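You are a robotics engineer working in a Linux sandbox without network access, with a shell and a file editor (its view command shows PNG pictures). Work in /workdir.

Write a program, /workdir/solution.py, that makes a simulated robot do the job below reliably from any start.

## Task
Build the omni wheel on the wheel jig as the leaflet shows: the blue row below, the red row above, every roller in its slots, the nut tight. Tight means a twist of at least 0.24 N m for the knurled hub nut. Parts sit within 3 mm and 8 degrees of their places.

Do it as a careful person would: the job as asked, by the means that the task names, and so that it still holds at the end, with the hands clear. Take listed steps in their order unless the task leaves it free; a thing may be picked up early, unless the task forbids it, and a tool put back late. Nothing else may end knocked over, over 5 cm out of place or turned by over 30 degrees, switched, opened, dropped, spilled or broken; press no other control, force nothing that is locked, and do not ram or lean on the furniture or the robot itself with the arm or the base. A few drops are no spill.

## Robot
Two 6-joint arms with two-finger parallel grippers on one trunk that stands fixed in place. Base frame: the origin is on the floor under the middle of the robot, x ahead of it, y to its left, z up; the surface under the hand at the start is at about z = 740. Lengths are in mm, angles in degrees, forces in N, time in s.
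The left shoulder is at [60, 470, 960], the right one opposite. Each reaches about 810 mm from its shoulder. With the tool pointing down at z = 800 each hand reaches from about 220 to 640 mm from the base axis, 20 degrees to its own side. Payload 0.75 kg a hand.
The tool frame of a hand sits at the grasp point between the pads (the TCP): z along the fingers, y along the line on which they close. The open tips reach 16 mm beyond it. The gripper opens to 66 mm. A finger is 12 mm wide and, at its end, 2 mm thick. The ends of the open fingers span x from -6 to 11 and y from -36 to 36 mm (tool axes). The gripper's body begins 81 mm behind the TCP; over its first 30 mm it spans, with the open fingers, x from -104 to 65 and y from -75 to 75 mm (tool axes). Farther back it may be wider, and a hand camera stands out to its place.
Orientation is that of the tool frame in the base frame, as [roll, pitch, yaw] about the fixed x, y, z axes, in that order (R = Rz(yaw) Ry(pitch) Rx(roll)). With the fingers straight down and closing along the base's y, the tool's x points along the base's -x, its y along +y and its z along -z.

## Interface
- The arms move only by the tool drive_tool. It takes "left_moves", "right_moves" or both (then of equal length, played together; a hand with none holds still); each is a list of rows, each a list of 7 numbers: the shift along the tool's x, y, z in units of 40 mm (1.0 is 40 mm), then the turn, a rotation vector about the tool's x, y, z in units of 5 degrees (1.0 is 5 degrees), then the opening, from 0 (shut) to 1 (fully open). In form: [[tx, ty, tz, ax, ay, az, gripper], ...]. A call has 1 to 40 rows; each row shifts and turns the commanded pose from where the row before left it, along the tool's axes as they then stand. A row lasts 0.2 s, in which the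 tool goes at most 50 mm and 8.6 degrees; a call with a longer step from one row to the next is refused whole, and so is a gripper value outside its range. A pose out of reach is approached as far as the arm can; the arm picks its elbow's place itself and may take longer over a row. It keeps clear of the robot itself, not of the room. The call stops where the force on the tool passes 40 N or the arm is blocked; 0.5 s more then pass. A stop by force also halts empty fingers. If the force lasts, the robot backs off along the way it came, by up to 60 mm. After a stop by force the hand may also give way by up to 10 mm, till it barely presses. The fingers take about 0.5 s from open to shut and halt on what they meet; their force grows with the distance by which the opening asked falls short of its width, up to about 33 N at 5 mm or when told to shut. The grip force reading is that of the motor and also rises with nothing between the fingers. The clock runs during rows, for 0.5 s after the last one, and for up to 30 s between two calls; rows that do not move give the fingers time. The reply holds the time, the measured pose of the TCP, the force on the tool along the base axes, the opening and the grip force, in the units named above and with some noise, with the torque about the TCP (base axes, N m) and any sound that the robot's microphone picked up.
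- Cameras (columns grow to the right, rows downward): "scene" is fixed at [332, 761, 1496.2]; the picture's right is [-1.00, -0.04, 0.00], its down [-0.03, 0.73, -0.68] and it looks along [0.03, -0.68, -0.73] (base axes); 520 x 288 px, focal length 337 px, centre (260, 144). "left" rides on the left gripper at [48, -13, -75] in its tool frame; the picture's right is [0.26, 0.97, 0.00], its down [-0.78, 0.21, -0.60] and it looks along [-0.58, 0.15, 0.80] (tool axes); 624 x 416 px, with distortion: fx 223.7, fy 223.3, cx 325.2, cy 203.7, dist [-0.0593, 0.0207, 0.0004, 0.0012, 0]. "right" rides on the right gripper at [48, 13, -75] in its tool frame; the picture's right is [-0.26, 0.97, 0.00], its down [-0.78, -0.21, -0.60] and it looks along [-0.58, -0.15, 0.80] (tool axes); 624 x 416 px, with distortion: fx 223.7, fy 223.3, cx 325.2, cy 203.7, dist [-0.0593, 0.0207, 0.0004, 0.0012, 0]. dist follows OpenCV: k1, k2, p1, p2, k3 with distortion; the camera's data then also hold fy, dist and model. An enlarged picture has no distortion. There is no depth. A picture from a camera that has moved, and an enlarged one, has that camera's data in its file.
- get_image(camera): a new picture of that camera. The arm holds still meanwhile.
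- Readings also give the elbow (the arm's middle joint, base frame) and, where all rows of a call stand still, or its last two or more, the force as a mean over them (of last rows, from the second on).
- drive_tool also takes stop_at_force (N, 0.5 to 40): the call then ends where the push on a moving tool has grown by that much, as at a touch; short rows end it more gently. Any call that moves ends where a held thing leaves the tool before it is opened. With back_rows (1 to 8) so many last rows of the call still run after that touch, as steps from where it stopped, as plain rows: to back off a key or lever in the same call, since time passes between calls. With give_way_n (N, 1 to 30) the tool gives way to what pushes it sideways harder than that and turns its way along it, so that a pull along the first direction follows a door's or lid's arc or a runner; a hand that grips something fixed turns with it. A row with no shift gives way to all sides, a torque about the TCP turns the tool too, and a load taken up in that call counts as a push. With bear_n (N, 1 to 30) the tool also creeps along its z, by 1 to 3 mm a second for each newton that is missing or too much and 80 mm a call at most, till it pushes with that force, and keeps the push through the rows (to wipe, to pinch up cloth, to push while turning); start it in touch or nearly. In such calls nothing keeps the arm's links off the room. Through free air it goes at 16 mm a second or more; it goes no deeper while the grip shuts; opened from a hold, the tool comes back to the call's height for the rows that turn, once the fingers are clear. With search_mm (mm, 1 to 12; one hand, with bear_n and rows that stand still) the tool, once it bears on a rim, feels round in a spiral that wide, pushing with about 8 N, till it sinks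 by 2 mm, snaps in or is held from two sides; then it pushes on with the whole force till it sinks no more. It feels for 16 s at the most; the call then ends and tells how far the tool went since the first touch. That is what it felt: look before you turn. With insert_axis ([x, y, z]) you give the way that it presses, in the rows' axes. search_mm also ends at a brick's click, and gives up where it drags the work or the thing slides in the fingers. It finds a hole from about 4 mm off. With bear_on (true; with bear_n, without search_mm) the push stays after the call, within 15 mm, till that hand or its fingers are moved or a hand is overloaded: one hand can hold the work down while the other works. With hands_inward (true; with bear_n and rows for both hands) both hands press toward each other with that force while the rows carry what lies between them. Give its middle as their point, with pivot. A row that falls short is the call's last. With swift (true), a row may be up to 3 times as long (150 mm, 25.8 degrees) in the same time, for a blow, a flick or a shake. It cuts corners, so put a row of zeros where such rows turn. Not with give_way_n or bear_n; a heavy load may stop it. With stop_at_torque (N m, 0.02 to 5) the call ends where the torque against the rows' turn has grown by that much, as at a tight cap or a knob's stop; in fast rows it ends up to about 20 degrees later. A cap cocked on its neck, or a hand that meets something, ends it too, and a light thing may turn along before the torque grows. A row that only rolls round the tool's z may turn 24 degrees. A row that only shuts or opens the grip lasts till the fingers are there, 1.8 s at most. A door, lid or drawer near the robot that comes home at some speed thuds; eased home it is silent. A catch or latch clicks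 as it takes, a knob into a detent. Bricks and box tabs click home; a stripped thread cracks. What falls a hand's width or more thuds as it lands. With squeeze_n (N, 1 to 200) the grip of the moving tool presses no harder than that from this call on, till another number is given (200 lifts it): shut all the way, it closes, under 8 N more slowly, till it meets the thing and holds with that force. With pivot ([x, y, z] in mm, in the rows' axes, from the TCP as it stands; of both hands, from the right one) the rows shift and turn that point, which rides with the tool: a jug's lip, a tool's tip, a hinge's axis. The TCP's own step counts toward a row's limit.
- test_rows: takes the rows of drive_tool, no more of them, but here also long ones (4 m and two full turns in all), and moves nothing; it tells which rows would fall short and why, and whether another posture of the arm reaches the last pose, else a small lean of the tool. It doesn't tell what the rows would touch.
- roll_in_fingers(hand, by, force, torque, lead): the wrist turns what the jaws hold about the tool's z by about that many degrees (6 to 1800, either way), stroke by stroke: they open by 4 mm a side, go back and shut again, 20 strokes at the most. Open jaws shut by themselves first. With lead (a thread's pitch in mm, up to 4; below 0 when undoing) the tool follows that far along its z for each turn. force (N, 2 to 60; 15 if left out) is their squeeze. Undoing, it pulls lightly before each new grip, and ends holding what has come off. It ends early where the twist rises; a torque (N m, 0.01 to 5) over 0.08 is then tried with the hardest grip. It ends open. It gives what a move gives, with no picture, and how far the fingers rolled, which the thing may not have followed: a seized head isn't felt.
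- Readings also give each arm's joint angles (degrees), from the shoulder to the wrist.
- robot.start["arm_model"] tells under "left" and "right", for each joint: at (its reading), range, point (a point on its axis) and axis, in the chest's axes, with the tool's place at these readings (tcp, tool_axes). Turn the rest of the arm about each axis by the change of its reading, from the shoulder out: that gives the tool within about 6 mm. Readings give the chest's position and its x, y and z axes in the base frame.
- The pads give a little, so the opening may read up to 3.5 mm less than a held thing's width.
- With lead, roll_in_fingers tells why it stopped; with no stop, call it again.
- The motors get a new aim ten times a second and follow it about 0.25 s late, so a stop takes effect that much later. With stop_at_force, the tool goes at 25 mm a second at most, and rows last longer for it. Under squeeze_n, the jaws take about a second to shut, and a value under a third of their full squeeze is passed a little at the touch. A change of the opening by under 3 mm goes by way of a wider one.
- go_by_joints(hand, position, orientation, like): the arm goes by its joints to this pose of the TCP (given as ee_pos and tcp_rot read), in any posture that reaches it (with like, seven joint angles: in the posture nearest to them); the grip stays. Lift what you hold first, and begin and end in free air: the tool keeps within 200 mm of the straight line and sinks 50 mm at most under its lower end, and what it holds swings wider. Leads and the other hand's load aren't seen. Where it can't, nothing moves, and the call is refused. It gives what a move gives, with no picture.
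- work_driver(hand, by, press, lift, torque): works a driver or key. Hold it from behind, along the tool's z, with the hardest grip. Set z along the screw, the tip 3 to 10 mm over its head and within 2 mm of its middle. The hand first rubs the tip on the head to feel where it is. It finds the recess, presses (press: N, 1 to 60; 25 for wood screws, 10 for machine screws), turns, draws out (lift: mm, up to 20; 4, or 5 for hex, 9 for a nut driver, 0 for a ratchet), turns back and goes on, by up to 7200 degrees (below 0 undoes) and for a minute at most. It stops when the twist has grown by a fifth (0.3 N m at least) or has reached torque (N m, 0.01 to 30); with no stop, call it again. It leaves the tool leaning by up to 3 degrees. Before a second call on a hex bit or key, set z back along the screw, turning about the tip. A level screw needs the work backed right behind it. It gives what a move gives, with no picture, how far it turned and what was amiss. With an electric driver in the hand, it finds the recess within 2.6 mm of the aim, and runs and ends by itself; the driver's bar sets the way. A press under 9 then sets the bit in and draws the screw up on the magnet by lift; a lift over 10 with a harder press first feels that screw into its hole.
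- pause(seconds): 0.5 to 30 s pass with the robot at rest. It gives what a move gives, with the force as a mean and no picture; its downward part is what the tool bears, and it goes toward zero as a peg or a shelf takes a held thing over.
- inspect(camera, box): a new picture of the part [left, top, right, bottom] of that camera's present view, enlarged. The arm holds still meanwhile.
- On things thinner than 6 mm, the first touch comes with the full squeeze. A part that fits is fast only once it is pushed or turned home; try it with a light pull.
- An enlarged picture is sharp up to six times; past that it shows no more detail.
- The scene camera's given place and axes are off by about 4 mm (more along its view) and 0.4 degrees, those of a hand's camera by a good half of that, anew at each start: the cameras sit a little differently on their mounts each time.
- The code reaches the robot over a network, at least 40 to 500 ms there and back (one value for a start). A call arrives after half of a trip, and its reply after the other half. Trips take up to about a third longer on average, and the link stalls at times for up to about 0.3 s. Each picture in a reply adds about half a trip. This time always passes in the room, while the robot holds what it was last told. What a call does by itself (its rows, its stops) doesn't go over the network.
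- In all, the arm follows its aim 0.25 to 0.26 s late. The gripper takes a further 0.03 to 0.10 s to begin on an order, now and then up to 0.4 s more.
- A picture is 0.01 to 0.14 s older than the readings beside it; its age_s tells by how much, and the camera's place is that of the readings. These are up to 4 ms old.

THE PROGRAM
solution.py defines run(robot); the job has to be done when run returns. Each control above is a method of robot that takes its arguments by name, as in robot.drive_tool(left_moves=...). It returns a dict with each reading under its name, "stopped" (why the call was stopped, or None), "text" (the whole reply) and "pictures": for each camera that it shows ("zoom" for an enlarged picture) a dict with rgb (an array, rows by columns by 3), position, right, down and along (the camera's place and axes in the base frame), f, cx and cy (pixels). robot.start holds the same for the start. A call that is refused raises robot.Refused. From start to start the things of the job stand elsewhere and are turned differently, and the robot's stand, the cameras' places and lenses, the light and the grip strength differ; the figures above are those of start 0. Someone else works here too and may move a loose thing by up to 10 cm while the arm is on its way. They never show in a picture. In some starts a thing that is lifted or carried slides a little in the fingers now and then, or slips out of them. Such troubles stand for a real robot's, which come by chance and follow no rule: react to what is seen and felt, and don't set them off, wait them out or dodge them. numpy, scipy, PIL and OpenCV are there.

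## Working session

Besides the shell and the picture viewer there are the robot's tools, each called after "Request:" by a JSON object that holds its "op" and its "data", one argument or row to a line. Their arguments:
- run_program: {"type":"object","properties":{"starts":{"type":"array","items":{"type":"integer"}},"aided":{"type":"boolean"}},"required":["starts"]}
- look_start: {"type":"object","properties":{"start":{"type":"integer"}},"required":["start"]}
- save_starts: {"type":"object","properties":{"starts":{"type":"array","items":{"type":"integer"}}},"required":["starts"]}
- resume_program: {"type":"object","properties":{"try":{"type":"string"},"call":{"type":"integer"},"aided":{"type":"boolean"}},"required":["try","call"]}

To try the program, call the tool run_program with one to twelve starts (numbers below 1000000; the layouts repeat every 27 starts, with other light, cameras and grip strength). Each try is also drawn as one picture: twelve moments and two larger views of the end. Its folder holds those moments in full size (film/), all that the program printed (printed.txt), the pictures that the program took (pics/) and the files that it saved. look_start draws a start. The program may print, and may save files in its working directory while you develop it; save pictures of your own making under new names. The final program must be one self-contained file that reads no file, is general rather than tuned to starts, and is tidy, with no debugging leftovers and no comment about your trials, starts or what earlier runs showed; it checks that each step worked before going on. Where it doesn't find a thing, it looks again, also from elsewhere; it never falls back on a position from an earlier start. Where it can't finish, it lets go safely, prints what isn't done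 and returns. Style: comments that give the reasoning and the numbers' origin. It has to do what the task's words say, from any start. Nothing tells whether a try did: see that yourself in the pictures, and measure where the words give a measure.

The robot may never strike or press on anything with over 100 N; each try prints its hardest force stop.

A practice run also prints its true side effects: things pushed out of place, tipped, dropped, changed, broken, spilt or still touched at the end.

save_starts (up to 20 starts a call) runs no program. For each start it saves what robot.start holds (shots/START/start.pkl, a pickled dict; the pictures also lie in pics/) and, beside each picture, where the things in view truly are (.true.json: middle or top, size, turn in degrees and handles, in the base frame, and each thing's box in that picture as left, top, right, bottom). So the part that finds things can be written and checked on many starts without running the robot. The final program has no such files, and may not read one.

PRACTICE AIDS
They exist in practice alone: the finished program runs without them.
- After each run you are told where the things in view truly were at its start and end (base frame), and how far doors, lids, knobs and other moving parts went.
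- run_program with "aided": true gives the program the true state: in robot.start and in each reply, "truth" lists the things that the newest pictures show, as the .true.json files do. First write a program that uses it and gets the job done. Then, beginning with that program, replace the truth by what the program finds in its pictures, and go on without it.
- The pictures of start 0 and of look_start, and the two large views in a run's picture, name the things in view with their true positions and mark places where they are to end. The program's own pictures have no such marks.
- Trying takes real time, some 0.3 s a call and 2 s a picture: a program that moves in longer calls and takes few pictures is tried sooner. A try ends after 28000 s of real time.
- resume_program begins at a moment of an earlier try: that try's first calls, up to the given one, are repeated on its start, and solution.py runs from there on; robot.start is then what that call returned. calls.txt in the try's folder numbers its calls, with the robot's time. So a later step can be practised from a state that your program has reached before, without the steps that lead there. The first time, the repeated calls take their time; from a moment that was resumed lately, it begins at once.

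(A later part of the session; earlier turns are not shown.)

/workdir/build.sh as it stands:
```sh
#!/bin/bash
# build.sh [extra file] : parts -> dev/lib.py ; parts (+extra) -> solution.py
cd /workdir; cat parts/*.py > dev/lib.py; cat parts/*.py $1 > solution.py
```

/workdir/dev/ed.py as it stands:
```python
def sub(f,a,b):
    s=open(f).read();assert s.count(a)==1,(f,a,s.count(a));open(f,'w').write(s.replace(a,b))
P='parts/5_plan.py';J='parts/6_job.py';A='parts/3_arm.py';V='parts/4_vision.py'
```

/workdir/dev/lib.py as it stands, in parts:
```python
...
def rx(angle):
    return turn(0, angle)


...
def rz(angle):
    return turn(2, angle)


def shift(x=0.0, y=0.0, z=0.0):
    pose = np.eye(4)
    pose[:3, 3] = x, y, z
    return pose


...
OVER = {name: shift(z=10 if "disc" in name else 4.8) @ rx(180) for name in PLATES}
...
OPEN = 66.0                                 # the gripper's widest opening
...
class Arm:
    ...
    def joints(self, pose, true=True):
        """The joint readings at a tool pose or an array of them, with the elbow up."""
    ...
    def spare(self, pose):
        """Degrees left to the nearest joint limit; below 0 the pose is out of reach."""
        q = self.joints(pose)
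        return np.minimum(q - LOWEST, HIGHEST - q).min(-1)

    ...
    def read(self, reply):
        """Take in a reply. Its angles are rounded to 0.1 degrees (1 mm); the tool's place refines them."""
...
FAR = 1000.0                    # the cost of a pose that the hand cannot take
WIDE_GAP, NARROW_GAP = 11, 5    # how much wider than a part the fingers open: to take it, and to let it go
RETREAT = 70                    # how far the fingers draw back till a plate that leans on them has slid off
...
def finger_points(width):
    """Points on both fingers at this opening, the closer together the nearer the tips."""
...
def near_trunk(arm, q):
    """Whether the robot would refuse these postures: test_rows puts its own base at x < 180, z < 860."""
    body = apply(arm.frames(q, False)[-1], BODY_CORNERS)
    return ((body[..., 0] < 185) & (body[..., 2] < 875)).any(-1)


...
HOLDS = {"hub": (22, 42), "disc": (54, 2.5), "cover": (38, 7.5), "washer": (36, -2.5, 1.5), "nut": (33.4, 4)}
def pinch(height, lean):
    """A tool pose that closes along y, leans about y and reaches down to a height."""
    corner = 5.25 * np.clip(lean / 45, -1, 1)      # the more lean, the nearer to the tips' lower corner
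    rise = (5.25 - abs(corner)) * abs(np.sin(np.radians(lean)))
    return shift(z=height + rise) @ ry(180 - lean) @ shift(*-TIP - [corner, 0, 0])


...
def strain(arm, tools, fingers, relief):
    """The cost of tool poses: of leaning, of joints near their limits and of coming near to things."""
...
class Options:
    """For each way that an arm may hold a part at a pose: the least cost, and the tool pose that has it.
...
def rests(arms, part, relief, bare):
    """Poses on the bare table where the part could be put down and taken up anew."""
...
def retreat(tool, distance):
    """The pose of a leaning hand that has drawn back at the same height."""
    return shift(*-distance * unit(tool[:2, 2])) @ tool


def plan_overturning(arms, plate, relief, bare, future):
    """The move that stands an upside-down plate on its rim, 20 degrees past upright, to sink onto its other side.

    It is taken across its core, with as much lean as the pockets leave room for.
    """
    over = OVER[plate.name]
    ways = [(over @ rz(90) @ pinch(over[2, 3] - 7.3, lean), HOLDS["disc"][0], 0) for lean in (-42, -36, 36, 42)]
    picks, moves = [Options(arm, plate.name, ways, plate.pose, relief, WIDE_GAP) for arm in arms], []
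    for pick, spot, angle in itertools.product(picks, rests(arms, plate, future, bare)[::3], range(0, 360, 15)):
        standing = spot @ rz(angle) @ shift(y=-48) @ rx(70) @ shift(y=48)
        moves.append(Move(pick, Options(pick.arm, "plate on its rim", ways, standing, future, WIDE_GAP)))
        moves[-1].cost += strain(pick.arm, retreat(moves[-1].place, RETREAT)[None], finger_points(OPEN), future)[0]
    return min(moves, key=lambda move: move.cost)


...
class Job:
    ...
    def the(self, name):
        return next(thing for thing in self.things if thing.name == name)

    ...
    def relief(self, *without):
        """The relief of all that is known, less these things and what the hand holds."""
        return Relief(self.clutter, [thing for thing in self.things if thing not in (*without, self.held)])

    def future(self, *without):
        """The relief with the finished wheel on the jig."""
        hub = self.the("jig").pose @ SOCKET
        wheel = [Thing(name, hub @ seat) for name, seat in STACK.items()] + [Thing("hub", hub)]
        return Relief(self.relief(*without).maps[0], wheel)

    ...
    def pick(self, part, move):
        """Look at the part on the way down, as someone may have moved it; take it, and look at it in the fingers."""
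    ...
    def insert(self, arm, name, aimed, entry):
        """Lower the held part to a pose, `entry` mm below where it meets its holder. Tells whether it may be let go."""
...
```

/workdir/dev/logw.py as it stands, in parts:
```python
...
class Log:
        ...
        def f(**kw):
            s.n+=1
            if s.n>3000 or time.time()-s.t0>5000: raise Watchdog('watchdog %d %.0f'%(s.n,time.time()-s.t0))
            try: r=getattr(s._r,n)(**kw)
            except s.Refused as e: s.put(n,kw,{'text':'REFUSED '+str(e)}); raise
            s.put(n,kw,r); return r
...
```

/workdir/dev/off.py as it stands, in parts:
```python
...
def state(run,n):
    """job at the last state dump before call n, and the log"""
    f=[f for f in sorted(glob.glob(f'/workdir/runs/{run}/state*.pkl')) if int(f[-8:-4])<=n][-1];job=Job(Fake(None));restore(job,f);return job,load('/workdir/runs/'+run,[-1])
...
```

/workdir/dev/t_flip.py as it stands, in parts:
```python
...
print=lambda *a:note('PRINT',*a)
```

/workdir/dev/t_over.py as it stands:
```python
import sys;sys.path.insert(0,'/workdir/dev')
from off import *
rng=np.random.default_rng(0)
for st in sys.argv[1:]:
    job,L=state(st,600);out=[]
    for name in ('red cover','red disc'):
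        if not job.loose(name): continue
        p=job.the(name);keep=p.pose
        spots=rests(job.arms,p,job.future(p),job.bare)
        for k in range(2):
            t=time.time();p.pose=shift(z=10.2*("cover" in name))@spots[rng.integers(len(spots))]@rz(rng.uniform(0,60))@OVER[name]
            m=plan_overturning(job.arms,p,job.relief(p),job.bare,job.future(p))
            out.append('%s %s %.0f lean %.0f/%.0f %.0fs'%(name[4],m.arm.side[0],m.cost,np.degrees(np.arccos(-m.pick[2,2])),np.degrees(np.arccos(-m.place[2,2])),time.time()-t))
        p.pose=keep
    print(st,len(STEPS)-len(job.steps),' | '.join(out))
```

Request:
{"op": "run_program", "data": {
  "starts": [3,8,17,7],
  "aided": true
}}

```text
start 3: the program ran to its end; ended at 1006 s after 508 calls; force stops 0; side effects: none; picture: runs/031_start3/film.png
truly, at the start (base frame, mm): hexagon hub middle [359.0, -133.0, 776.0], turned -74.0 degrees; blue slotted disc middle [436.0, 205.0, 758.0], turned -88.0 degrees; blue cover disc middle [331.0, 323.0, 748.0], turned -11.0 degrees; rubber roller middle [492.0, 7.0, 761.0], turned 180.0 degrees; rubber roller middle [640.0, -249.0, 751.0], turned -162.0 degrees; rubber roller middle [600.0, 102.0, 751.0], turned 64.0 degrees; rubber roller middle [450.0, -295.0, 751.0], turned -143.0 degrees; rubber roller middle [543.0, -5.0, 761.0], turned -144.0 degrees; rubber roller middle [362.0, -229.0, 751.0], turned 124.0 degrees; red slotted disc middle [561.0, 191.0, 758.0], turned -77.0 degrees; red cover disc middle [502.0, 381.0, 751.0], turned 157.0 degrees; rubber roller middle [609.0, -107.0, 751.0], turned -65.0 degrees; rubber roller middle [585.0, -305.0, 751.0], turned -139.0 degrees; rubber roller middle [611.0, -53.0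, 751.0], turned -166.0 degrees; rubber roller middle [412.0, -203.0, 759.0], turned 134.0 degrees; rubber roller middle [324.0, -17.0, 751.0], turned 160.0 degrees
truly, at the end (base frame, mm): hexagon hub middle [510.0, 45.0, 804.0], turned -30.0 degrees; blue slotted disc middle [510.0, 45.0, 783.0], turned -31.0 degrees; blue cover disc middle [331.0, 323.0, 748.0], turned -11.0 degrees; rubber roller middle [654.0, -438.0, 751.0], turned 31.0 degrees; rubber roller middle [450.0, -295.0, 751.0], turned -143.0 degrees; rubber roller middle [320.0, 146.0, 751.0], turned -129.0 degrees; rubber roller middle [362.0, -229.0, 751.0], turned 124.0 degrees; red slotted disc middle [354.0, 215.0, 745.0], turned -17.0 degrees; red cover disc middle [502.0, 381.0, 751.0], turned 157.0 degrees; rubber roller middle [412.0, -203.0, 759.0], turned 134.0 degrees; rubber roller middle [324.0, -17.0, 751.0], turned 160.0 degrees; brass hub washer middle [355.0, 53.0, 756.0], turned -90.0 degrees; knurled hub nut middle [422.0, 80.0, 746.0], turned 61.0 degrees; disc board middle [505.0, 261.0, 749.0], turned -96.0 degrees; washer stand middle [355.0, 53.0, 749.0], turned -90.0 degrees; thick washer middle [355.0, 477.0, 756.0], turned -90.0 degrees
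truly, parts that move: white mailer left front ear turns from 90 (shut) to 0 (open) degrees: -0 at the start, -0 to -0 on the way, -0 at the end; white mailer left inner wall turns from 90 (shut) to 0 (open) degrees: 0 at the start, 0 to 0 on the way, 0 at the end; white mailer left wall top turns from 90 (shut) to 0 (open) degrees: 0 at the start, 0 to 0 on the way, 0 at the end; white mailer left lid wing turns from 90 (shut) to 0 (open) degrees: 0 at the start, 0 to 0 on the way, 0 at the end; white mailer left back ear turns from 90 (shut) to 0 (open) degrees: 0 at the start, 0 to 0 on the way, 0 at the end

start 8: the program ran to its end; ended at 1350 s after 650 calls; force stops 0; side effects: none; picture: runs/031_start8/film.png
truly, at the start (base frame, mm): hexagon hub middle [464.0, 41.0, 776.0], turned 164.0 degrees; blue slotted disc middle [483.0, 245.0, 758.0], turned -76.0 degrees; blue cover disc middle [406.0, 382.0, 754.0], turned 65.0 degrees; rubber roller middle [602.0, 67.0, 761.0], turned 14.0 degrees; rubber roller middle [586.0, -268.0, 751.0], turned -57.0 degrees; rubber roller middle [560.0, -174.0, 759.0], turned -106.0 degrees; rubber roller middle [383.0, 132.0, 751.0], turned 28.0 degrees; rubber roller middle [601.0, 121.0, 761.0], turned -165.0 degrees; rubber roller middle [470.0, -178.0, 761.0], turned 173.0 degrees; red slotted disc middle [608.0, 258.0, 758.0], turned -65.0 degrees; red cover disc middle [639.0, 423.0, 754.0], turned 111.0 degrees; rubber roller middle [414.0, -87.0, 751.0], turned -174.0 degrees; rubber roller middle [678.0, -167.0, 751.0], turned -128.0 degrees; rubber roller middle [464.0, 144.0, 751.0], turned -137.0 degrees; rubber roller middle [341.0, -211.0, 751.0], turned -180.0 degrees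; rubber roller middle [470.0, -21.0, 759.0], turned 90.0 degrees
truly, at the end (base frame, mm): hexagon hub middle [560.0, 95.0, 804.0], turned 149.0 degrees; blue slotted disc middle [559.0, 95.0, 783.0], turned -31.0 degrees; blue cover disc middle [369.0, 315.0, 748.0], turned -179.0 degrees; rubber roller middle [586.0, -268.0, 751.0], turned -57.0 degrees; rubber roller middle [560.0, -174.0, 759.0], turned -106.0 degrees; rubber roller middle [383.0, 132.0, 751.0], turned 28.0 degrees; rubber roller middle [470.0, -178.0, 761.0], turned 173.0 degrees; red slotted disc middle [358.0, 439.0, 745.0], turned -143.0 degrees; red cover disc middle [639.0, 423.0, 754.0], turned 111.0 degrees; rubber roller middle [414.0, -87.0, 751.0], turned -174.0 degrees; rubber roller middle [678.0, -167.0, 751.0], turned -128.0 degrees; rubber roller middle [464.0, 144.0, 751.0], turned -137.0 degrees; rubber roller middle [341.0, -211.0, 751.0], turned -180.0 degrees; rubber roller middle [470.0, -21.0, 759.0], turned 90.0 degrees; rubber roller middle [528.0, -94.0, 759.0], turned -21.0 degrees; brass hub washer middle [382.0, 13.0, 756.0], turned -71.0 degrees

start 17: the program ran to its end; ended at 1222 s after 573 calls; force stops 0; side effects: none; picture: runs/031_start17/film.png
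truly, at the start (base frame, mm): hexagon hub middle [347.0, 326.0, 776.0], turned 21.0 degrees; blue slotted disc middle [461.0, 246.0, 758.0], turned -87.0 degrees; blue cover disc middle [472.0, 372.0, 760.0], turned -106.0 degrees; rubber roller middle [599.0, 55.0, 761.0], turned 145.0 degrees; rubber roller middle [677.0, -150.0, 751.0], turned 53.0 degrees; rubber roller middle [417.0, -99.0, 751.0], turned 11.0 degrees; rubber roller middle [362.0, 229.0, 751.0], turned 169.0 degrees; rubber roller middle [457.0, 157.0, 751.0], turned 169.0 degrees; rubber roller middle [456.0, -28.0, 759.0], turned 156.0 degrees; red slotted disc middle [587.0, 236.0, 758.0], turned -76.0 degrees; red cover disc middle [641.0, 436.0, 748.0], turned -2.0 degrees; rubber roller middle [513.0, -76.0, 759.0], turned -1.0 degrees; rubber roller middle [332.0, 42.0, 751.0], turned 78.0 degrees; rubber roller middle [349.0, -173.0, 751.0], turned -138.0 degrees; rubber roller middle [658.0, 60.0, 751.0], turned 127.0 degrees; rubber roller middle [649.0, -267.0, 751.0], turned 105.0 degrees
truly, at the end (base frame, mm): hexagon hub middle [560.0, 95.0, 804.0], turned -150.0 degrees; blue slotted disc middle [560.0, 95.0, 783.0], turned 30.0 degrees; blue cover disc middle [381.0, 426.0, 748.0], turned 99.0 degrees; rubber roller middle [348.0, 106.0, 751.0], turned 89.0 degrees; rubber roller middle [417.0, -99.0, 751.0], turned 11.0 degrees; rubber roller middle [362.0, 229.0, 751.0], turned 169.0 degrees; rubber roller middle [457.0, 157.0, 751.0], turned 169.0 degrees; rubber roller middle [456.0, -28.0, 759.0], turned 156.0 degrees; red slotted disc middle [587.0, 236.0, 758.0], turned -76.0 degrees; red cover disc middle [641.0, 436.0, 748.0], turned -2.0 degrees; rubber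 roller middle [513.0, -76.0, 759.0], turned -1.0 degrees; rubber roller middle [332.0, 42.0, 751.0], turned 78.0 degrees; rubber roller middle [349.0, -173.0, 751.0], turned -138.0 degrees; rubber roller middle [338.0, 163.0, 751.0], turned -90.0 degrees; rubber roller middle [649.0, -267.0, 751.0], turned 105.0 degrees; rubber roller middle [496.0, -244.0, 751.0], turned -144.0 degrees

start 7: the program ran to its end; ended at 1196 s after 505 calls; force stops 0; side effects: none; picture: runs/031_start7/film.png
truly, at the start (base frame, mm): hexagon hub middle [350.0, 124.0, 776.0], turned -68.0 degrees; blue slotted disc middle [467.0, 232.0, 758.0], turned -82.0 degrees; blue cover disc middle [438.0, 438.0, 748.0], turned -126.0 degrees; rubber roller middle [354.0, -64.0, 751.0], turned 63.0 degrees; rubber roller middle [566.0, -163.0, 759.0], turned -163.0 degrees; rubber roller middle [419.0, -261.0, 751.0], turned -130.0 degrees; rubber roller middle [660.0, 88.0, 751.0], turned -20.0 degrees; rubber roller middle [362.0, -131.0, 751.0], turned -13.0 degrees; rubber roller middle [345.0, -193.0, 751.0], turned 142.0 degrees; red slotted disc middle [593.0, 232.0, 758.0], turned -71.0 degrees; red cover disc middle [593.0, 358.0, 760.0], turned -66.0 degrees; rubber roller middle [576.0, -257.0, 751.0], turned 111.0 degrees; rubber roller middle [530.0, -106.0, 759.0], turned 99.0 degrees; rubber roller middle [517.0, 141.0, 761.0], turned -63.0 degrees; rubber roller middle [642.0, -191.0, 753.0], turned -78.0 degrees; rubber roller middle [500.0, -15.0, 759.0], turned 90.0 degrees
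truly, at the end (base frame, mm): hexagon hub middle [560.0, 95.0, 804.0], turned 91.0 degrees; blue slotted disc middle [560.0, 94.0, 783.0], turned 31.0 degrees; blue cover disc middle [438.0, 438.0, 748.0], turned -126.0 degrees; rubber roller middle [354.0, -64.0, 751.0], turned 63.0 degrees; rubber roller middle [566.0, -163.0, 759.0], turned -163.0 degrees; rubber roller middle [419.0, -261.0, 751.0], turned -130.0 degrees; rubber roller middle [326.0, 47.0, 751.0], turned -91.0 degrees; rubber roller middle [362.0, -131.0, 751.0], turned -13.0 degrees; rubber roller middle [345.0, -193.0, 751.0], turned 142.0 degrees; red slotted disc middle [352.0, 257.0, 745.0], turned 155.0 degrees; red cover disc middle [593.0, 358.0, 760.0], turned -66.0 degrees; rubber roller middle [576.0, -257.0, 751.0], turned 111.0 degrees; rubber roller middle [530.0, -106.0, 759.0], turned 99.0 degrees; rubber roller middle [346.0, 101.0, 751.0], turned -90.0 degrees; rubber roller middle [642.0, -191.0, 753.0], turned -78.0 degrees; rubber roller middle [500.0, -15.0, 759.0], turned 90.0 degrees
```

```bash
cd /workdir; for s in 3 8 17 7; do echo "=========== $s"; sed -n '/^FREE /,$p' runs/031_start$s/notes.txt | grep -v "^  at\|STATE\|^   sits\|closing" | cut -c1-170 | head -75; done
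```

```text
=========== 3
FREE 225 [497.4 4.1 760.9] 31.14
== level 225 [190.9 161.9 28.1 -0.3 -0.4 -0.2] 2.15
down [-1.4 0.9 -0.1 -0.8] [-0.0 -0.1] 0.26
wheel 270 [2.2 -4.2 0.1 -0.3 -0.3 0.7] 0.61
== plan 270 roller [497.4 4.1 760.9] right 21.41 22.20 False [21.3 18.0]
saw 273 roller [-0.4 -0.4 0.3 -0.5 0.0 -0.4] 0.31
saw 275 roller [0.0 0.1 0.1 1.5 -0.0 0.4] 0.32
closed [-0.4 -0.1 0.1 -2.1] 20.70 17.20
in hand 285 [0.6 -0.5 -1.2 0.1 -3.8 -0.3] [37.9 44.0] [2.8 -0.5 10.9] 20.70
goal cost 0.81 0
in hand 290 [0.1 0.0 -0.4 -0.0 0.9 0.0] [44.3] [2.9 -0.5 10.6] 20.70
down [0.6 -0.5 0.3 1.7] [-1.6 -0.2] 4.16
== plan 311 roller [548.8 -8.2 761.0] right 14.22 34.60 False [30.4 30.5]
saw 314 roller [-0.4 -0.4 0.2 0.6 0.4 0.3] 0.45
saw 316 roller [-0.2 0.1 0.6 -0.1 -0.1 -0.3] 0.49
closed [0.8 -0.3 -0.2 0.5] 33.40 17.50
in hand 329 [-0.5 -0.4 -0.5 6.5 0.5 -5.0] [74.8] [2.9 -0.4 11.9] 33.40
goal cost 5.82 0
in hand 333 [-0.0 -0.1 0.0 1.3 -0.2 0.3] [73.5] [2.9 -0.5 11.9] 33.40
down [-0.3 0.1 -0.0 0.8] [-0.8 -1.1] 0.98
== level 345 [-188.3 -165.8 -27.7 -0.3 -0.3 0.7] 2.43
down [0.3 -0.1 -0.0 -1.2] [-0.4 0.0] 1.28
wheel 389 [-0.4 0.4 0.5 -0.3 -0.3 0.2] 0.61
FREED 389 True [-248.1 -69.8 -68.6 -36.6 -113.5 -124.5 -135.7 -238.7 -428.5 -193.5 -285.2 -274.4]
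FLIP 389 blue cover 0 [337.7 321.4 737.3] -1.00
== plan 389 blue cover [337.7 321.4 737.3] left 1019.14 54 False [42.0 68.0]
examined 399 blue cover [337.8 321.6 737.9] 0.79 3
FLIP 399 blue cover 1 [337.8 321.6 737.9] -1.00
== plan 399 blue cover [337.8 321.6 737.9] left 1019.14 54 False [42.3 68.0]
examined 409 blue cover [337.8 321.5 737.8] 0.78 3
FLIP 409 blue cover 2 [337.8 321.5 737.8] -1.00
== plan 409 blue cover [337.8 321.5 737.8] left 1019.14 54 False [42.3 68.0]
examined 419 blue cover [337.9 321.6 737.7] 0.77 3
FLIP 419 blue cover 3 [337.9 321.6 737.7] -1.00
== plan 419 blue cover [337.9 321.6 737.7] left 1019.14 54 False [42.2 68.0]
examined 429 blue cover [337.9 321.5 737.8] 0.76 3
FLIP 429 red disc 0 [567.7 188.7 758.0] -1.00
== plan 429 red disc [567.7 188.7 758.0] left 25.59 54 False [42.4 68.0]
saw 433 red disc [-0.4 -0.1 0.1 -0.1 0.0 -0.2] 0.58
saw 435 red disc [-0.4 -0.2 0.4 -0.1 0.1 0.1] 0.59
closed [0.8 0.4 0.0 -0.2] 53.80 17.30
in hand 445 [0.2 -0.1 0.1 0.1 -0.2 0.2] [63.9] [2.3 -0.1 10.6] 53.80
TROUBLE 452 the red disc had to be turned over [363.1 256.8 849.9]
PRINT Looking again: the red disc had to be turned over.
examined 481 red disc [359.9 213.3 745.6] 0.76 3
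found red disc [359.9 213.3 745.6] 0.76
FLIP 481 red disc 1 [359.9 213.3 745.6] -1.00
== plan 481 red disc [359.9 213.3 745.6] right 1023.89 54 False [42.1 68.0]
examined 490 red disc [359.9 213.1 745.2] 0.76 3
FLIP 490 red disc 2 [359.9 213.1 745.2] -1.00
== plan 490 red disc [359.9 213.1 745.2] right 1023.89 54 False [42.1 68.0]
examined 499 red disc [359.9 213.2 745.2] 0.77 3
FLIP 499 red disc 3 [359.9 213.2 745.2] -1.00
== plan 499 red disc [359.9 213.2 745.2] right 1023.89 54 False [42.2 68.0]
examined 508 red disc [359.9 213.3 745.4] 0.76 3
Traceback (most recent call last):
  File "solution.py", line 2155, in run
    try: _run(Log(robot))
         ~~~~^^^^^^^^^^^^
  File "solution.py", line 2092, in run
    job.build()
    ~~~~~~~~~^^
  File "solution.py", line 2177, in build
    raise Watchdog('test over')
logw.Watchdog: test over

PRINT Watchdog('test over')
=========== 8
FREE 209 [611.2 63.8 761.0] 20.43
== level 209 [119.0 17.7 28.4 -0.2 -0.5 -1.2] 1.84
down [1.9 0.7 -0.1 0.1] [0.0 -0.4] -0.02
wheel 246 [5.5 -2.1 0.3 -0.2 -0.5 0.7] 0.62
== plan 246 roller [611.2 63.8 761.0] left 21.43 24 False [29.7 28.0]
saw 249 roller [-0.7 -0.6 0.1 1.2 0.3 0.0] 0.46
saw 251 roller [-0.1 0.0 0.4 0.1 0.0 -0.0] 0.39
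closed [1.4 -0.3 -0.1 -0.2] 20.80 18.90
TROUBLE 260 the left arm fell short [616.9 63.5 775.0]
PRINT Looking again: the left arm fell short.
goal cost 1.29 0
in hand 269 [-1.7 0.4 -2.8 9.6 4.7 -17.3] [4.0 45.5] [-2.2 0.4 11.2] 20.80
down [0.1 -0.8 0.1 2.4] [12.3 0.9] 4.10
wheel 299 [0.1 -0.1 0.0 -0.1 -0.1 -0.0] 0.56
examined 325 roller [349.0 76.8 751.2] 0.55 3
found roller [349.0 76.8 751.2] 0.55
== plan 325 roller [610.4 118.2 761.1] left 11.27 34.60 False [30.0 0.3]
saw 328 roller [-1.0 0.3 0.4 0.3 0.1 -0.2] 0.44
saw 330 roller [-0.4 0.3 0.4 -0.2 -0.0 -0.3] 0.35
closed [-1.2 1.6 0.2 -3.7] 33.80 17.10
in hand 344 [-0.3 0.3 -1.6 -4.4 -0.0 2.8] [69.1] [1.9 0.3 9.6] 33.80
goal cost 0.02 0
in hand 348 [0.2 -0.0 -0.2 -0.1 0.0 0.1] [73.3] [2.1 0.2 9.4] 33.80
down [-0.3 -0.4 -0.1 0.6] [-0.1 -0.1] 1.67
== level 358 [-113.0 -19.6 -27.3 -0.3 -0.6 0.7] 1.88
down [1.9 -0.9 0.2 4.6] [-0.3 -0.3] 4.27
wiggled [0.2 -0.3 -0.9 3.1] [0.2 -0.1] 4.07
wiggled [-0.4 -0.6 -0.9 1.8] [0.4 0.0] 3.52
wheel 405 [-1.3 0.5 0.6 -0.2 -0.7 -1.5] 0.59
FREED 405 True [-76.2 -162.4 -305.8 -214.7 -216.3 -121.5 -33.3 -109.4 -202.2 -157.6 -294.9 -146.1]
FLIP 405 blue cover 0 [419.5 381.4 743.6] -0.99
== plan 405 blue cover [419.5 381.4 743.6] left 20.11 54 False [34.1 68.0]
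saw 408 blue cover [-0.3 -0.1 0.1 0.1 0.1 0.1] 0.73
saw 410 blue cover [-0.3 0.1 0.2 0.1 0.1 -0.0] 0.69
closed [-0.1 -0.3 0.1 -0.7] 53.60 18.40
in hand 419 [-0.5 0.6 -0.2 -0.0 -0.2 -0.0] [72.0] [2.6 0.6 10.5] 53.60
TROUBLE 426 the blue cover had to be turned over [404.8 357.2 850.6]
PRINT Looking again: the blue cover had to be turned over.
examined 455 blue cover [379.2 297.2 747.2] 0.77 3
found blue cover [379.2 297.2 747.2] 0.77
FLIP 455 blue cover 1 [379.2 297.2 747.2] -1.00
== plan 455 blue cover [379.2 297.2 747.2] left 23.57 54 False [42.1 68.0]
saw 459 blue cover [0.0 0.1 0.1 0.1 0.1 0.0] 0.77
saw 461 blue cover [1.5 1.0 0.0 -0.0 0.0 0.5] 0.03
TROUBLE 461 the blue cover is not where it was [377.9 307.5 780.9]
PRINT Looking again: the blue cover is not where it was.
examined 490 blue cover [400.2 349.6 747.5] 0.72 3
found blue cover [400.2 349.6 747.5] 0.72
FLIP 490 blue cover 2 [400.2 349.6 747.5] -1.00
== plan 490 blue cover [400.2 349.6 747.5] left 22.65 54 False [41.7 68.0]
saw 493 blue cover [-0.4 -0.7 -0.4 -0.2 -0.3 0.0] 0.75
saw 495 blue cover [-0.1 0.1 -0.3 -0.1 0.0 0.0] 0.68
closed [0.5 -0.7 0.3 -0.7] 54.00 19.50
in hand 504 [-0.5 0.6 -0.7 0.0 0.0 -0.2] [69.7] [2.5 0.6 10.0] 53.30
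TROUBLE 511 the blue cover had to be turned over [405.0 357.3 849.3]
PRINT Looking again: the blue cover had to be turned over.
examined 541 blue cover [362.4 284.8 747.5] 0.75 3
found blue cover [362.4 284.8 747.5] 0.75
FLIP 541 blue cover 3 [362.4 284.8 747.5] 1.00
== plan 541 blue cover [362.4 284.8 747.5] left 6.00 38 False [0.4 0.3]
saw 544 blue cover [0.7 0.1 0.0 0.3 -0.1 0.0] 0.72
saw 546 blue cover [-0.0 -0.2 -0.0 -0.0 0.1 0.0] 0.68
closed [0.9 -0.6 0.6 -0.6] 36.30 20.00
in hand 556 [-0.4 0.5 -0.5 0.5 -0.1 0.5] [74.2] [3.1 0.5 22.9] 36.30
goal cost 0.00 0
in hand 560 [0.0 -0.0 -0.0 -0.2 -0.1 0.0] [66.0] [3.2 0.4 22.9] 36.30
down [0.4 -0.5 0.1 1.1] [-0.0 -0.2] 1.25
LAST blue cover True 0
FLIP 568 red disc 0 [618.8 255.2 757.8] -1.00
== plan 568 red disc [618.8 255.2 757.8] left 26.43 54 False [42.3 68.0]
saw 571 red disc [-0.3 -0.6 0.5 0.1 -0.3 -0.0] 0.60
saw 573 red disc [-0.2 -0.3 0.2 -0.1 0.3 0.0] 0.60
closed [1.0 -0.6 -0.1 -0.1] 53.60 19.00
in hand 582 [0.0 0.6 -0.2 0.2 -0.1 -0.4] [65.7] [2.2 0.6 10.5] 53.60
TROUBLE 590 the red disc had to be turned over [404.9 393.4 848.9]
=========== 17
FREE 226 [600.5 59.5 761.2] 12.22
== level 226 [191.5 119.3 27.9 -0.2 -0.2 -0.6] 1.81
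down [-0.2 -0.1 0.0 0.6] [-0.4 0.2] 0.42
wheel 265 [2.0 -1.9 -0.6 -0.1 -0.3 1.6] 0.63
== plan 265 roller [600.5 59.5 761.2] left 8.99 34.60 False [35.0 0.3]
saw 270 roller [0.0 0.1 0.3 -0.2 0.1 0.3] 0.56
saw 272 roller [-0.4 0.1 0.3 -0.1 0.1 0.1] 0.60
closed [0.9 -1.0 -0.2 0.8] 33.70 19.20
in hand 283 [-0.3 -0.4 -0.9 2.6 -0.0 -3.3] [68.9] [4.0 -0.4 13.0] 33.70
goal cost 0.01 0
in hand 287 [0.1 -0.0 -0.1 0.2 -0.0 -0.1] [71.1] [4.0 -0.4 12.9] 33.70
down [-0.5 0.5 0.1 0.3] [0.1 0.2] 2.11
== plan 295 roller [659.3 65.5 751.2] left 40.92 24 False [40.7 11.3]
saw 298 roller [0.2 0.2 0.3 -0.0 0.1 0.4] 0.54
saw 300 roller [0.1 0.4 0.4 -0.3 0.4 -0.8] 0.50
closed [-1.6 -2.6 -0.1 0.4] 20.10 17.70
in hand 309 [1.0 -0.3 0.7 -9.4 -7.2 18.6] [3.1 56.2] [4.6 -0.3 17.7] 20.10
goal cost 0.70 0
in hand 314 [-0.0 0.1 0.4 0.1 1.3 -0.3] [54.9] [4.6 -0.2 18.1] 20.10
down [-0.6 0.1 0.2 1.0] [-0.0 1.5] 1.45
== level 321 [-189.5 -121.6 -28.1 -0.1 -0.3 1.6] 1.81
down [2.2 -1.1 0.2 6.3] [-0.6 -0.4] 4.22
wiggled [0.9 -0.1 -0.7 4.7] [0.1 -0.0] 3.14
wiggled [0.2 0.0 -1.1 3.6] [0.1 -0.0] 3.18
wiggled [-0.0 0.2 -1.0 3.1] [0.2 0.0] 3.16
wheel 370 [2.1 -5.2 4.5 -10.1 -6.2 -6.0] 0.60
== level 370 [3.1 -7.1 4.6 -10.1 -6.2 -6.0] 2.94
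down [-1.2 1.4 -0.2 0.1] [0.3 0.2] 0.03
wheel 410 [-0.8 0.6 0.2 -0.1 -0.3 -0.6] 0.62
FREED 410 True [-103.5 -158.4 -169.0 -272.8 -86.9 -160.6 -51.5 -137.4 -198.8 -169.7 -273.6 -305.6]
FLIP 410 blue cover 0 [472.2 376.2 750.1] -1.00
== plan 410 blue cover [472.2 376.2 750.1] left 24.90 54 False [41.8 68.0]
saw 413 blue cover [-0.7 -0.0 0.4 -0.0 0.2 -0.0] 0.72
saw 415 blue cover [0.4 0.5 0.7 0.1 -0.1 0.0] 0.69
closed [0.4 -0.6 0.2 -0.1] 53.30 19.60
in hand 423 [-0.1 -0.0 -0.4 0.2 -0.0 0.6] [64.1] [2.5 -0.0 10.7] 53.30
TROUBLE 430 the blue cover had to be turned over [380.8 381.3 850.6]
PRINT Looking again: the blue cover had to be turned over.
examined 458 blue cover [376.3 436.7 748.4] 0.76 3
found blue cover [376.3 436.7 748.4] 0.76
FLIP 458 blue cover 1 [376.3 436.7 748.4] -1.00
== plan 458 blue cover [376.3 436.7 748.4] left 23.85 54 False [42.6 68.0]
saw 462 blue cover [0.2 0.1 -0.3 -0.6 -0.1 -0.0] 0.77
saw 464 blue cover [-0.1 0.2 -0.2 0.1 0.1 -0.0] 0.71
closed [1.1 -0.2 -0.1 0.0] 53.50 19.70
in hand 473 [0.1 -0.0 0.1 -0.2 0.3 0.1] [69.6] [3.0 -0.0 11.6] 53.50
TROUBLE 480 the blue cover had to be turned over [380.2 382.3 851.9]
PRINT Looking again: the blue cover had to be turned over.
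examined 508 blue cover [389.2 444.8 748.2] 0.78 3
found blue cover [389.2 444.8 748.2] 0.78
FLIP 508 blue cover 2 [389.2 444.8 748.2] 1.00
== plan 508 blue cover [389.2 444.8 748.2] left 6.19 38 False [2.8 3.0]
saw 511 blue cover [-0.0 -0.0 -0.2 0.1 -0.0 0.1] 0.71
saw 513 blue cover [-0.1 0.0 -0.0 -0.1 -0.1 0.0] 0.68
closed [-0.6 0.2 -0.1 -0.9] 37.00 17.80
in hand 522 [0.1 -0.1 -0.2 0.2 -0.2 0.1] [63.4] [1.4 -0.1 23.1] 37.00
goal cost 0.04 0
in hand 526 [-0.0 -0.0 -0.0 -0.0 -0.0 -0.0] [63.9] [1.4 -0.2 23.1] 37.00
down [-0.2 0.2 -0.0 0.4] [0.1 0.2] 2.13
LAST blue cover True 0
FLIP 534 red disc 0 [587.8 240.3 758.2] -1.00
== plan 534 red disc [587.8 240.3 758.2] right 1020.00 54 False [42.3 68.0]
examined 543 red disc [587.6 240.5 758.9] 0.69 3
FLIP 543 red disc 1 [587.6 240.5 758.9] -1.00
== plan 543 red disc [587.6 240.5 758.9] right 1020.00 54 False [41.8 68.0]
examined 553 red disc [587.7 240.5 758.8] 0.66 3
FLIP 553 red disc 2 [587.7 240.5 758.8] -1.00
== plan 553 red disc [587.7 240.5 758.8] right 1020.00 54 False [41.8 68.0]
examined 563 red disc [587.7 240.5 758.7] 0.69 3
FLIP 563 red disc 3 [587.7 240.5 758.7] -1.00
== plan 563 red disc [587.7 240.5 758.7] right 1020.00 54 False [42.0 68.0]
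examined 573 red disc [587.8 240.5 758.6] 0.68 3
Traceback (most recent call last):
  File "solution.py", line 2155, in run
    try: _run(Log(robot))
=========== 7
FREE 233 [516.7 144.8 761.5] 5.91
== level 233 [-116.1 -361.3 28.6 -0.6 -0.3 -0.6] 1.82
down [-0.3 -0.4 -0.0 0.3] [-0.2 -0.2] -0.35
wheel 269 [4.6 -2.9 0.6 -0.6 -0.2 -2.1] 0.60
== plan 269 roller [516.7 144.8 761.5] left 6.08 34.60 False [5.0 0.3]
saw 272 roller [-0.8 0.1 0.2 0.1 -0.3 0.0] 0.54
saw 274 roller [-0.0 0.2 0.2 0.0 -0.0 -0.1] 0.52
closed [-0.3 0.2 0.1 -3.0] 34.00 16.80
in hand 292 [0.1 -0.2 0.2 0.2 -0.0 -0.1] [50.9] [2.3 -0.2 11.3] 34.00
goal cost 0.00 0
in hand 296 [-0.1 -0.0 0.2 0.1 0.0 -0.1] [75.3] [2.1 -0.2 11.4] 34.00
down [-0.4 0.0 0.2 -0.2] [0.2 -0.0] 2.12
== plan 306 roller [659.9 92.3 751.2] left 12.94 34.60 False [35.0 0.3]
saw 309 roller [-0.9 0.8 0.2 0.7 -0.2 -0.0] 0.65
saw 311 roller [0.1 0.0 0.1 0.9 -0.3 -0.1] 0.52
closed [1.1 -0.2 0.2 -1.5] 33.80 19.50
in hand 320 [1.1 -0.3 0.2 -0.0 -0.0 0.3] [62.5] [3.9 -0.3 12.3] 33.80
goal cost 0.00 0
in hand 326 [0.1 0.0 -0.1 -0.0 -0.0 -0.0] [68.2] [3.9 -0.3 12.2] 33.80
down [0.5 -0.1 0.0 0.3] [-0.0 -0.3] 0.59
== level 333 [120.1 358.2 -27.5 -0.6 -0.2 -2.1] 1.84
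down [1.9 -2.1 0.2 6.2] [-0.7 -0.5] 4.38
wiggled [-0.1 -2.6 -0.7 5.2] [0.0 -0.3] 3.89
wiggled [-0.0 -1.8 -0.4 4.8] [0.5 -0.3] 3.35
wiggled [-1.4 -1.1 -0.7 4.0] [1.1 -0.1] 3.08
wheel 384 [-0.3 -0.7 0.6 -0.6 -0.4 0.8] 0.63
FREED 384 True [-55.4 -185.3 -75.6 -165.2 -135.7 -230.4 -190.4 -315.3 -227.8 -140.3 -286.2 -284.7]
FLIP 384 blue cover 0 [436.9 442.0 737.1] -1.00
== plan 384 blue cover [436.9 442.0 737.1] left 1017.05 54 False [42.0 68.0]
examined 394 blue cover [436.4 442.1 737.4] 0.73 3
FLIP 394 blue cover 1 [436.4 442.1 737.4] -1.00
== plan 394 blue cover [436.4 442.1 737.4] left 1017.05 54 False [42.3 68.0]
examined 404 blue cover [436.6 442.1 737.5] 0.73 3
FLIP 404 blue cover 2 [436.6 442.1 737.5] -1.00
== plan 404 blue cover [436.6 442.1 737.5] left 1017.05 54 False [42.6 68.0]
examined 414 blue cover [436.5 442.0 737.6] 0.70 3
FLIP 414 blue cover 3 [436.5 442.0 737.6] -1.00
== plan 414 blue cover [436.5 442.0 737.6] left 1017.05 54 False [42.3 68.0]
examined 424 blue cover [436.6 442.1 737.8] 0.74 3
FLIP 424 red disc 0 [592.5 236.1 758.2] -1.00
== plan 424 red disc [592.5 236.1 758.2] left 21.36 54 False [42.4 68.0]
saw 428 red disc [-0.4 0.3 -0.3 -0.2 0.2 -0.1] 0.62
saw 430 red disc [-0.1 -0.0 0.0 -0.1 -0.0 0.1] 0.62
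closed [0.9 -0.8 -0.2 0.3] 53.80 20.10
in hand 438 [0.2 0.1 0.5 0.4 0.0 -0.5] [65.5] [2.2 0.1 11.5] 53.80
TROUBLE 445 the red disc had to be turned over [337.0 212.7 848.4]
PRINT Looking again: the red disc had to be turned over.
examined 475 red disc [350.5 260.3 744.9] 0.70 3
found red disc [350.5 260.3 744.9] 0.70
FLIP 475 red disc 1 [350.5 260.3 744.9] -1.00
== plan 475 red disc [350.5 260.3 744.9] left 2002.07 54 False [36.0 146.0]
examined 485 red disc [350.6 260.2 744.9] 0.71 3
FLIP 485 red disc 2 [350.6 260.2 744.9] -1.00
== plan 485 red disc [350.6 260.2 744.9] left 2002.07 54 False [36.0 74.0]
examined 495 red disc [350.5 260.2 745.1] 0.69 3
FLIP 495 red disc 3 [350.5 260.2 745.1] -1.00
== plan 495 red disc [350.5 260.2 745.1] left 2002.07 54 False [36.0 74.0]
examined 505 red disc [350.5 260.3 745.1] 0.69 3
Traceback (most recent call last):
  File "solution.py", line 2155, in run
    try: _run(Log(robot))
         ~~~~^^^^^^^^^^^^
  File "solution.py", line 2092, in run
    job.build()
    ~~~~~~~~~^^
  File "solution.py", line 2177, in build
    raise Watchdog('test over')
logw.Watchdog: test over

PRINT Watchdog('test over')
```

```bash
cd /workdir && sed -n '/^FLIP 568/,$p' runs/031_start8/notes.txt | grep -v "^  at\|STATE\|^   sits\|closing" | cut -c1-170 | sed -n 7,22p; export OMP_NUM_THREADS=1 && cat > /tmp/o2.py <<'E'
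import sys;sys.path.insert(0,'/workdir/dev')
from off import *
for st,n in [('031_start3',490),('031_start7',485),('031_start17',543)]:
    job,L=state(st,n);name='red disc';p=job.the(name);fut=job.future(p)
    spots=rests(job.arms,p,fut,job.bare);print(st,p.middle,[s[:2,3] for s in spots[::3]])
    over=OVER[name];ways = [(over @ rz(90) @ pinch(over[2, 3] - 7.3, lean), HOLDS["disc"][0], 0) for lean in (-42, -36, 36, 42)]
    print('pick',[Options(a,name,ways,p.pose,job.relief(p),WIDE_GAP).costs.round() for a in job.arms])
    for s in spots[::3]:
      for a in job.arms:
        out=[]
        for an in range(0,360,15):
            o=Options(a,'plate on its rim',ways,s@rz(an)@shift(y=-48)@rx(70)@shift(y=48),fut,WIDE_GAP)
            k=o.costs.argmin()
            if o.costs[k]<FAR:
                r=retreat(o.tools[k],RETREAT)
                out.append('%d:w%d %.0f/%.0f(sp %.0f tr %d)'%(an,k,o.costs[k],strain(a,r[None],finger_points(OPEN),fut)[0],a.spare(r),near_trunk(a,a.joints(r))))
        print('  ',s[:2,3],a.side,out)
E
timeout 300 python3 /tmp/o2.py
```

```text
TROUBLE 590 the red disc had to be turned over [404.9 393.4 848.9]
PRINT Looking again: the red disc had to be turned over.
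examined 620 red disc [371.0 438.8 744.1] 0.68 3
found red disc [371.0 438.8 744.1] 0.68
FLIP 620 red disc 1 [371.0 438.8 744.1] -1.00
== plan 620 red disc [371.0 438.8 744.1] right 1017.85 54 False [42.2 68.0]
examined 630 red disc [371.0 438.9 744.0] 0.65 3
FLIP 630 red disc 2 [371.0 438.9 744.0] -1.00
== plan 630 red disc [371.0 438.9 744.0] right 1017.85 54 False [42.2 68.0]
examined 640 red disc [371.0 438.9 744.3] 0.67 3
FLIP 640 red disc 3 [371.0 438.9 744.3] -1.00
== plan 640 red disc [371.0 438.9 744.3] right 1017.85 54 False [42.2 68.0]
examined 650 red disc [371.1 439.0 744.0] 0.68 3
Traceback (most recent call last):
  File "solution.py", line 2155, in run
    try: _run(Log(robot))
031_start3 [359.91 213.14 745.23] [array([ 325., -120.]), array([ 315., -170.]), array([350., 210.]), array([665., 405.]), array([ 325., -120.])]
pick [array([1000.,    2.,    2.,    3.]), array([1000., 1000., 1000., 1000.])]
   [ 325. -120.] left ['330:w0 18/1014(sp 6 tr 0)']
   [ 325. -120.] right ['30:w0 10/1000(sp -1 tr 1)', '210:w0 9/1012(sp 14 tr 0)', '225:w0 8/1011(sp 18 tr 0)', '240:w0 10/1013(sp 10 tr 0)', '255:w0 11/1000(sp -0 tr 0)', '270:w0 13/1000(sp -23 tr 0)']
   [ 315. -170.] left ['345:w0 14/1015(sp 2 tr 0)']
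   [ 315. -170.] right ['0:w0 12/1000(sp -11 tr 0)', '15:w0 9/16(sp 2 tr 0)', '30:w0 9/1010(sp 10 tr 1)', '255:w0 12/12(sp 7 tr 0)', '270:w0 13/1000(sp -1 tr 0)', '285:w0 19/1000(sp -23 tr 0)']
   [350. 210.] left ['300:w0 11/12(sp 12 tr 0)', '315:w0 10/1011(sp 18 tr 0)', '330:w0 10/1012(sp 17 tr 0)', '345:w0 11/11(sp 11 tr 0)']
   [350. 210.] right []
   [665. 405.] left ['135:w0 10/1012(sp 14 tr 0)', '150:w0 13/1015(sp 3 tr 0)']
   [665. 405.] right []
   [ 325. -120.] left ['330:w0 18/1014(sp 6 tr 0)']
   [ 325. -120.] right ['30:w0 10/1000(sp -1 tr 1)', '210:w0 9/1012(sp 14 tr 0)', '225:w0 8/1011(sp 18 tr 0)', '240:w0 10/1013(sp 10 tr 0)', '255:w0 11/1000(sp -0 tr 0)', '270:w0 13/1000(sp -23 tr 0)']
031_start7 [350.57 260.19 744.9 ] [array([365., 205.]), array([360., 255.]), array([365., 305.]), array([675., 460.]), array([ 630., -415.])]
pick [array([1000.,    2.,    2.,    3.]), array([1000., 1000., 1000., 1000.])]
   [365. 205.] left ['105:w0 10/1010(sp 8 tr 1)', '120:w0 9/1009(sp 16 tr 1)', '135:w0 8/1008(sp 20 tr 1)', '270:w0 15/1000(sp -23 tr 0)', '285:w0 12/1000(sp -0 tr 0)', '300:w0 11/11(sp 9 tr 0)', '315:w0 9/10(sp 16 tr 0)', '330:w0 9/10(sp 18 tr 0)', '345:w0 9/9(sp 12 tr 0)']
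   [365. 205.] right []
   [360. 255.] left ['0:w0 13/13(sp 1 tr 0)', '105:w0 15/1000(sp -0 tr 1)', '120:w0 10/1010(sp 9 tr 1)', '135:w0 9/1009(sp 15 tr 1)', '150:w0 9/8(sp 18 tr 0)', '165:w0 9/1012(sp 13 tr 0)', '180:w0 9/1014(sp 7 tr 0)', '195:w0 10/1000(sp -2 tr 0)', '210:w0 13/1000(sp -13 tr 0)', '270:w0 14/1000(sp -5 tr 0)', '285:w0 10/14(sp 5 tr 0)', '300:w0 10/1012(sp 11 tr 0)', '315:w0 9/1011(sp 17 tr 0)', '330:w0 9/1012(sp 15 tr 0)', '345:w0 10/10(sp 10 tr 0)']
   [360. 255.] right []
   [365. 305.] left ['0:w0 12/13(sp 3 tr 0)', '120:w0 13/1012(sp 2 tr 1)', '135:w0 10/1010(sp 10 tr 1)', '150:w0 9/9(sp 14 tr 0)', '165:w0 9/9(sp 16 tr 0)', '180:w0 9/10(sp 13 tr 0)', '195:w0 10/15(sp 7 tr 0)', '210:w0 11/1000(sp -1 tr 0)', '270:w0 14/1000(sp -3 tr 0)', '285:w0 11/18(sp 5 tr 0)', '300:w0 10/12(sp 12 tr 0)', '315:w0 10/11(sp 15 tr 0)', '330:w0 9/10(sp 14 tr 0)', '345:w0 10/11(sp 10 tr 0)']
   [365. 305.] right []
   [675. 460.] left []
   [675. 460.] right []
   [ 630. -415.] left []
   [ 630. -415.] right []
031_start17 [587.62 240.54 758.87] [array([370., -20.]), array([ 395., -265.]), array([ 380., -315.]), array([370., -20.]), array([ 400., -275.])]
pick [array([7., 3., 2., 4.]), array([1000., 1000., 1000., 1000.])]
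   [370. -20.] left ['90:w0 9/1009(sp 13 tr 1)', '105:w0 12/1012(sp 2 tr 1)']
   [370. -20.] right ['75:w0 10/1010(sp 10 tr 1)', '90:w0 10/1009(sp 12 tr 1)']
   [ 395. -265.] left []
   [ 395. -265.] right ['0:w0 12/1015(sp 3 tr 0)', '15:w0 11/10(sp 11 tr 0)', '60:w0 10/1010(sp 10 tr 1)', '180:w0 13/1013(sp 8 tr 0)', '195:w0 12/1012(sp 15 tr 0)', '210:w0 10/1019(sp 19 tr 0)', '225:w0 8/1020(sp 13 tr 0)', '240:w0 11/1014(sp 5 tr 0)', '255:w0 11/1000(sp -5 tr 0)', '345:w0 12/1000(sp -8 tr 0)']
   [ 380. -315.] left []
   [ 380. -315.] right ['0:w0 9/1012(sp 12 tr 0)', '15:w0 9/1012(sp 17 tr 0)', '30:w0 9/12(sp 15 tr 0)', '45:w0 10/1010(sp 10 tr 1)', '60:w0 12/1013(sp 2 tr 1)', '240:w0 12/1022(sp 9 tr 0)', '330:w0 14/1000(sp -5 tr 0)', '345:w0 9/15(sp 5 tr 0)']
   [370. -20.] left ['90:w0 9/1009(sp 13 tr 1)', '105:w0 12/1012(sp 2 tr 1)']
   [370. -20.] right ['75:w0 10/1010(sp 10 tr 1)', '90:w0 10/1009(sp 12 tr 1)']
   [ 400. -275.] left []
   [ 400. -275.] right ['0:w0 10/14(sp 4 tr 0)', '15:w0 11/12(sp 12 tr 0)', '30:w0 9/11(sp 19 tr 0)', '45:w0 11/9(sp 16 tr 0)', '60:w0 10/1010(sp 9 tr 1)', '180:w0 13/1021(sp 8 tr 0)', '210:w0 11/1019(sp 19 tr 0)', '225:w0 11/1020(sp 12 tr 0)', '240:w0 12/1023(sp 5 tr 0)', '255:w0 14/1000(sp -6 tr 0)', '345:w0 11/1000(sp -7 tr 0)']
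```

```bash
cd /workdir && export OMP_NUM_THREADS=1 && python3 - <<'E'
exec(open('/workdir/dev/ed.py').read())
sub(P,'''for lean in (-42, -36, 36, 42)]''','''for lean in (-42, -40, -38)]''')
sub(P,'''    It is taken across its core, with as much lean as the pockets leave room for.''','''    It is taken across its core. The hand leans till its motor is near the table, and then the other way.''')
E
./build.sh "dev/t_common.py dev/t_job.py"; timeout 500 python3 dev/t_over.py 030_start3 030_start17 030_start5 030_start8 027_start18 027_start29 027_start31 027_start33
cat > /tmp/o3.py <<'E'
import sys;sys.path.insert(0,'/workdir/dev')
from off import *
for st,n in [('031_start3',490),('031_start7',485),('031_start17',543),('031_start8',635)]:
    job,L=state(st,n);name='red disc';p=job.the(name);m=plan_overturning(job.arms,p,job.relief(p),job.bare,job.future(p));print(st,m.arm.side,m.cost,np.degrees(np.arccos(-m.pick[2,2])))
E
python3 /tmp/o3.py
```

```text
030_start3 8 c r 25 lean 42/68 0s | c l 24 lean 40/70 0s | d r 25 lean 42/68 0s | d l 29 lean 42/68 0s
030_start17 6 c l 23 lean 40/70 0s | c l 23 lean 40/70 0s | d l 25 lean 38/72 0s | d l 25 lean 38/72 0s
030_start5 4 c l 27 lean 42/68 0s | c l 1020 lean 42/68 0s | d l 1020 lean 42/68 0s | d l 26 lean 42/68 0s
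030_start8 0 c r 23 lean 40/70 0s | c l 22 lean 40/70 0s | d l 27 lean 38/72 0s | d l 25 lean 38/72 0s
027_start18 10 c l 25 lean 42/68 0s | c l 26 lean 42/68 0s
027_start29 7 c l 1019 lean 42/68 0s | c l 1019 lean 42/68 0s | d l 1019 lean 42/68 0s | d l 28 lean 38/72 0s
027_start31 2 c l 24 lean 40/70 0s | c l 26 lean 38/72 0s | d l 26 lean 38/72 0s | d l 26 lean 38/72 0s
027_start33 8 c l 28 lean 42/68 0s | c l 27 lean 42/68 0s | d l 1021 lean 42/68 0s | d l 29 lean 42/68 0s
031_start3 left 30.03464912808662 39.73305921159999
031_start7 left 24.795636924920768 38.018662567151054
031_start17 right 1020.7785212029331 41.785398012608844
031_start8 left 29.67165325396846 40.06983180813342
```

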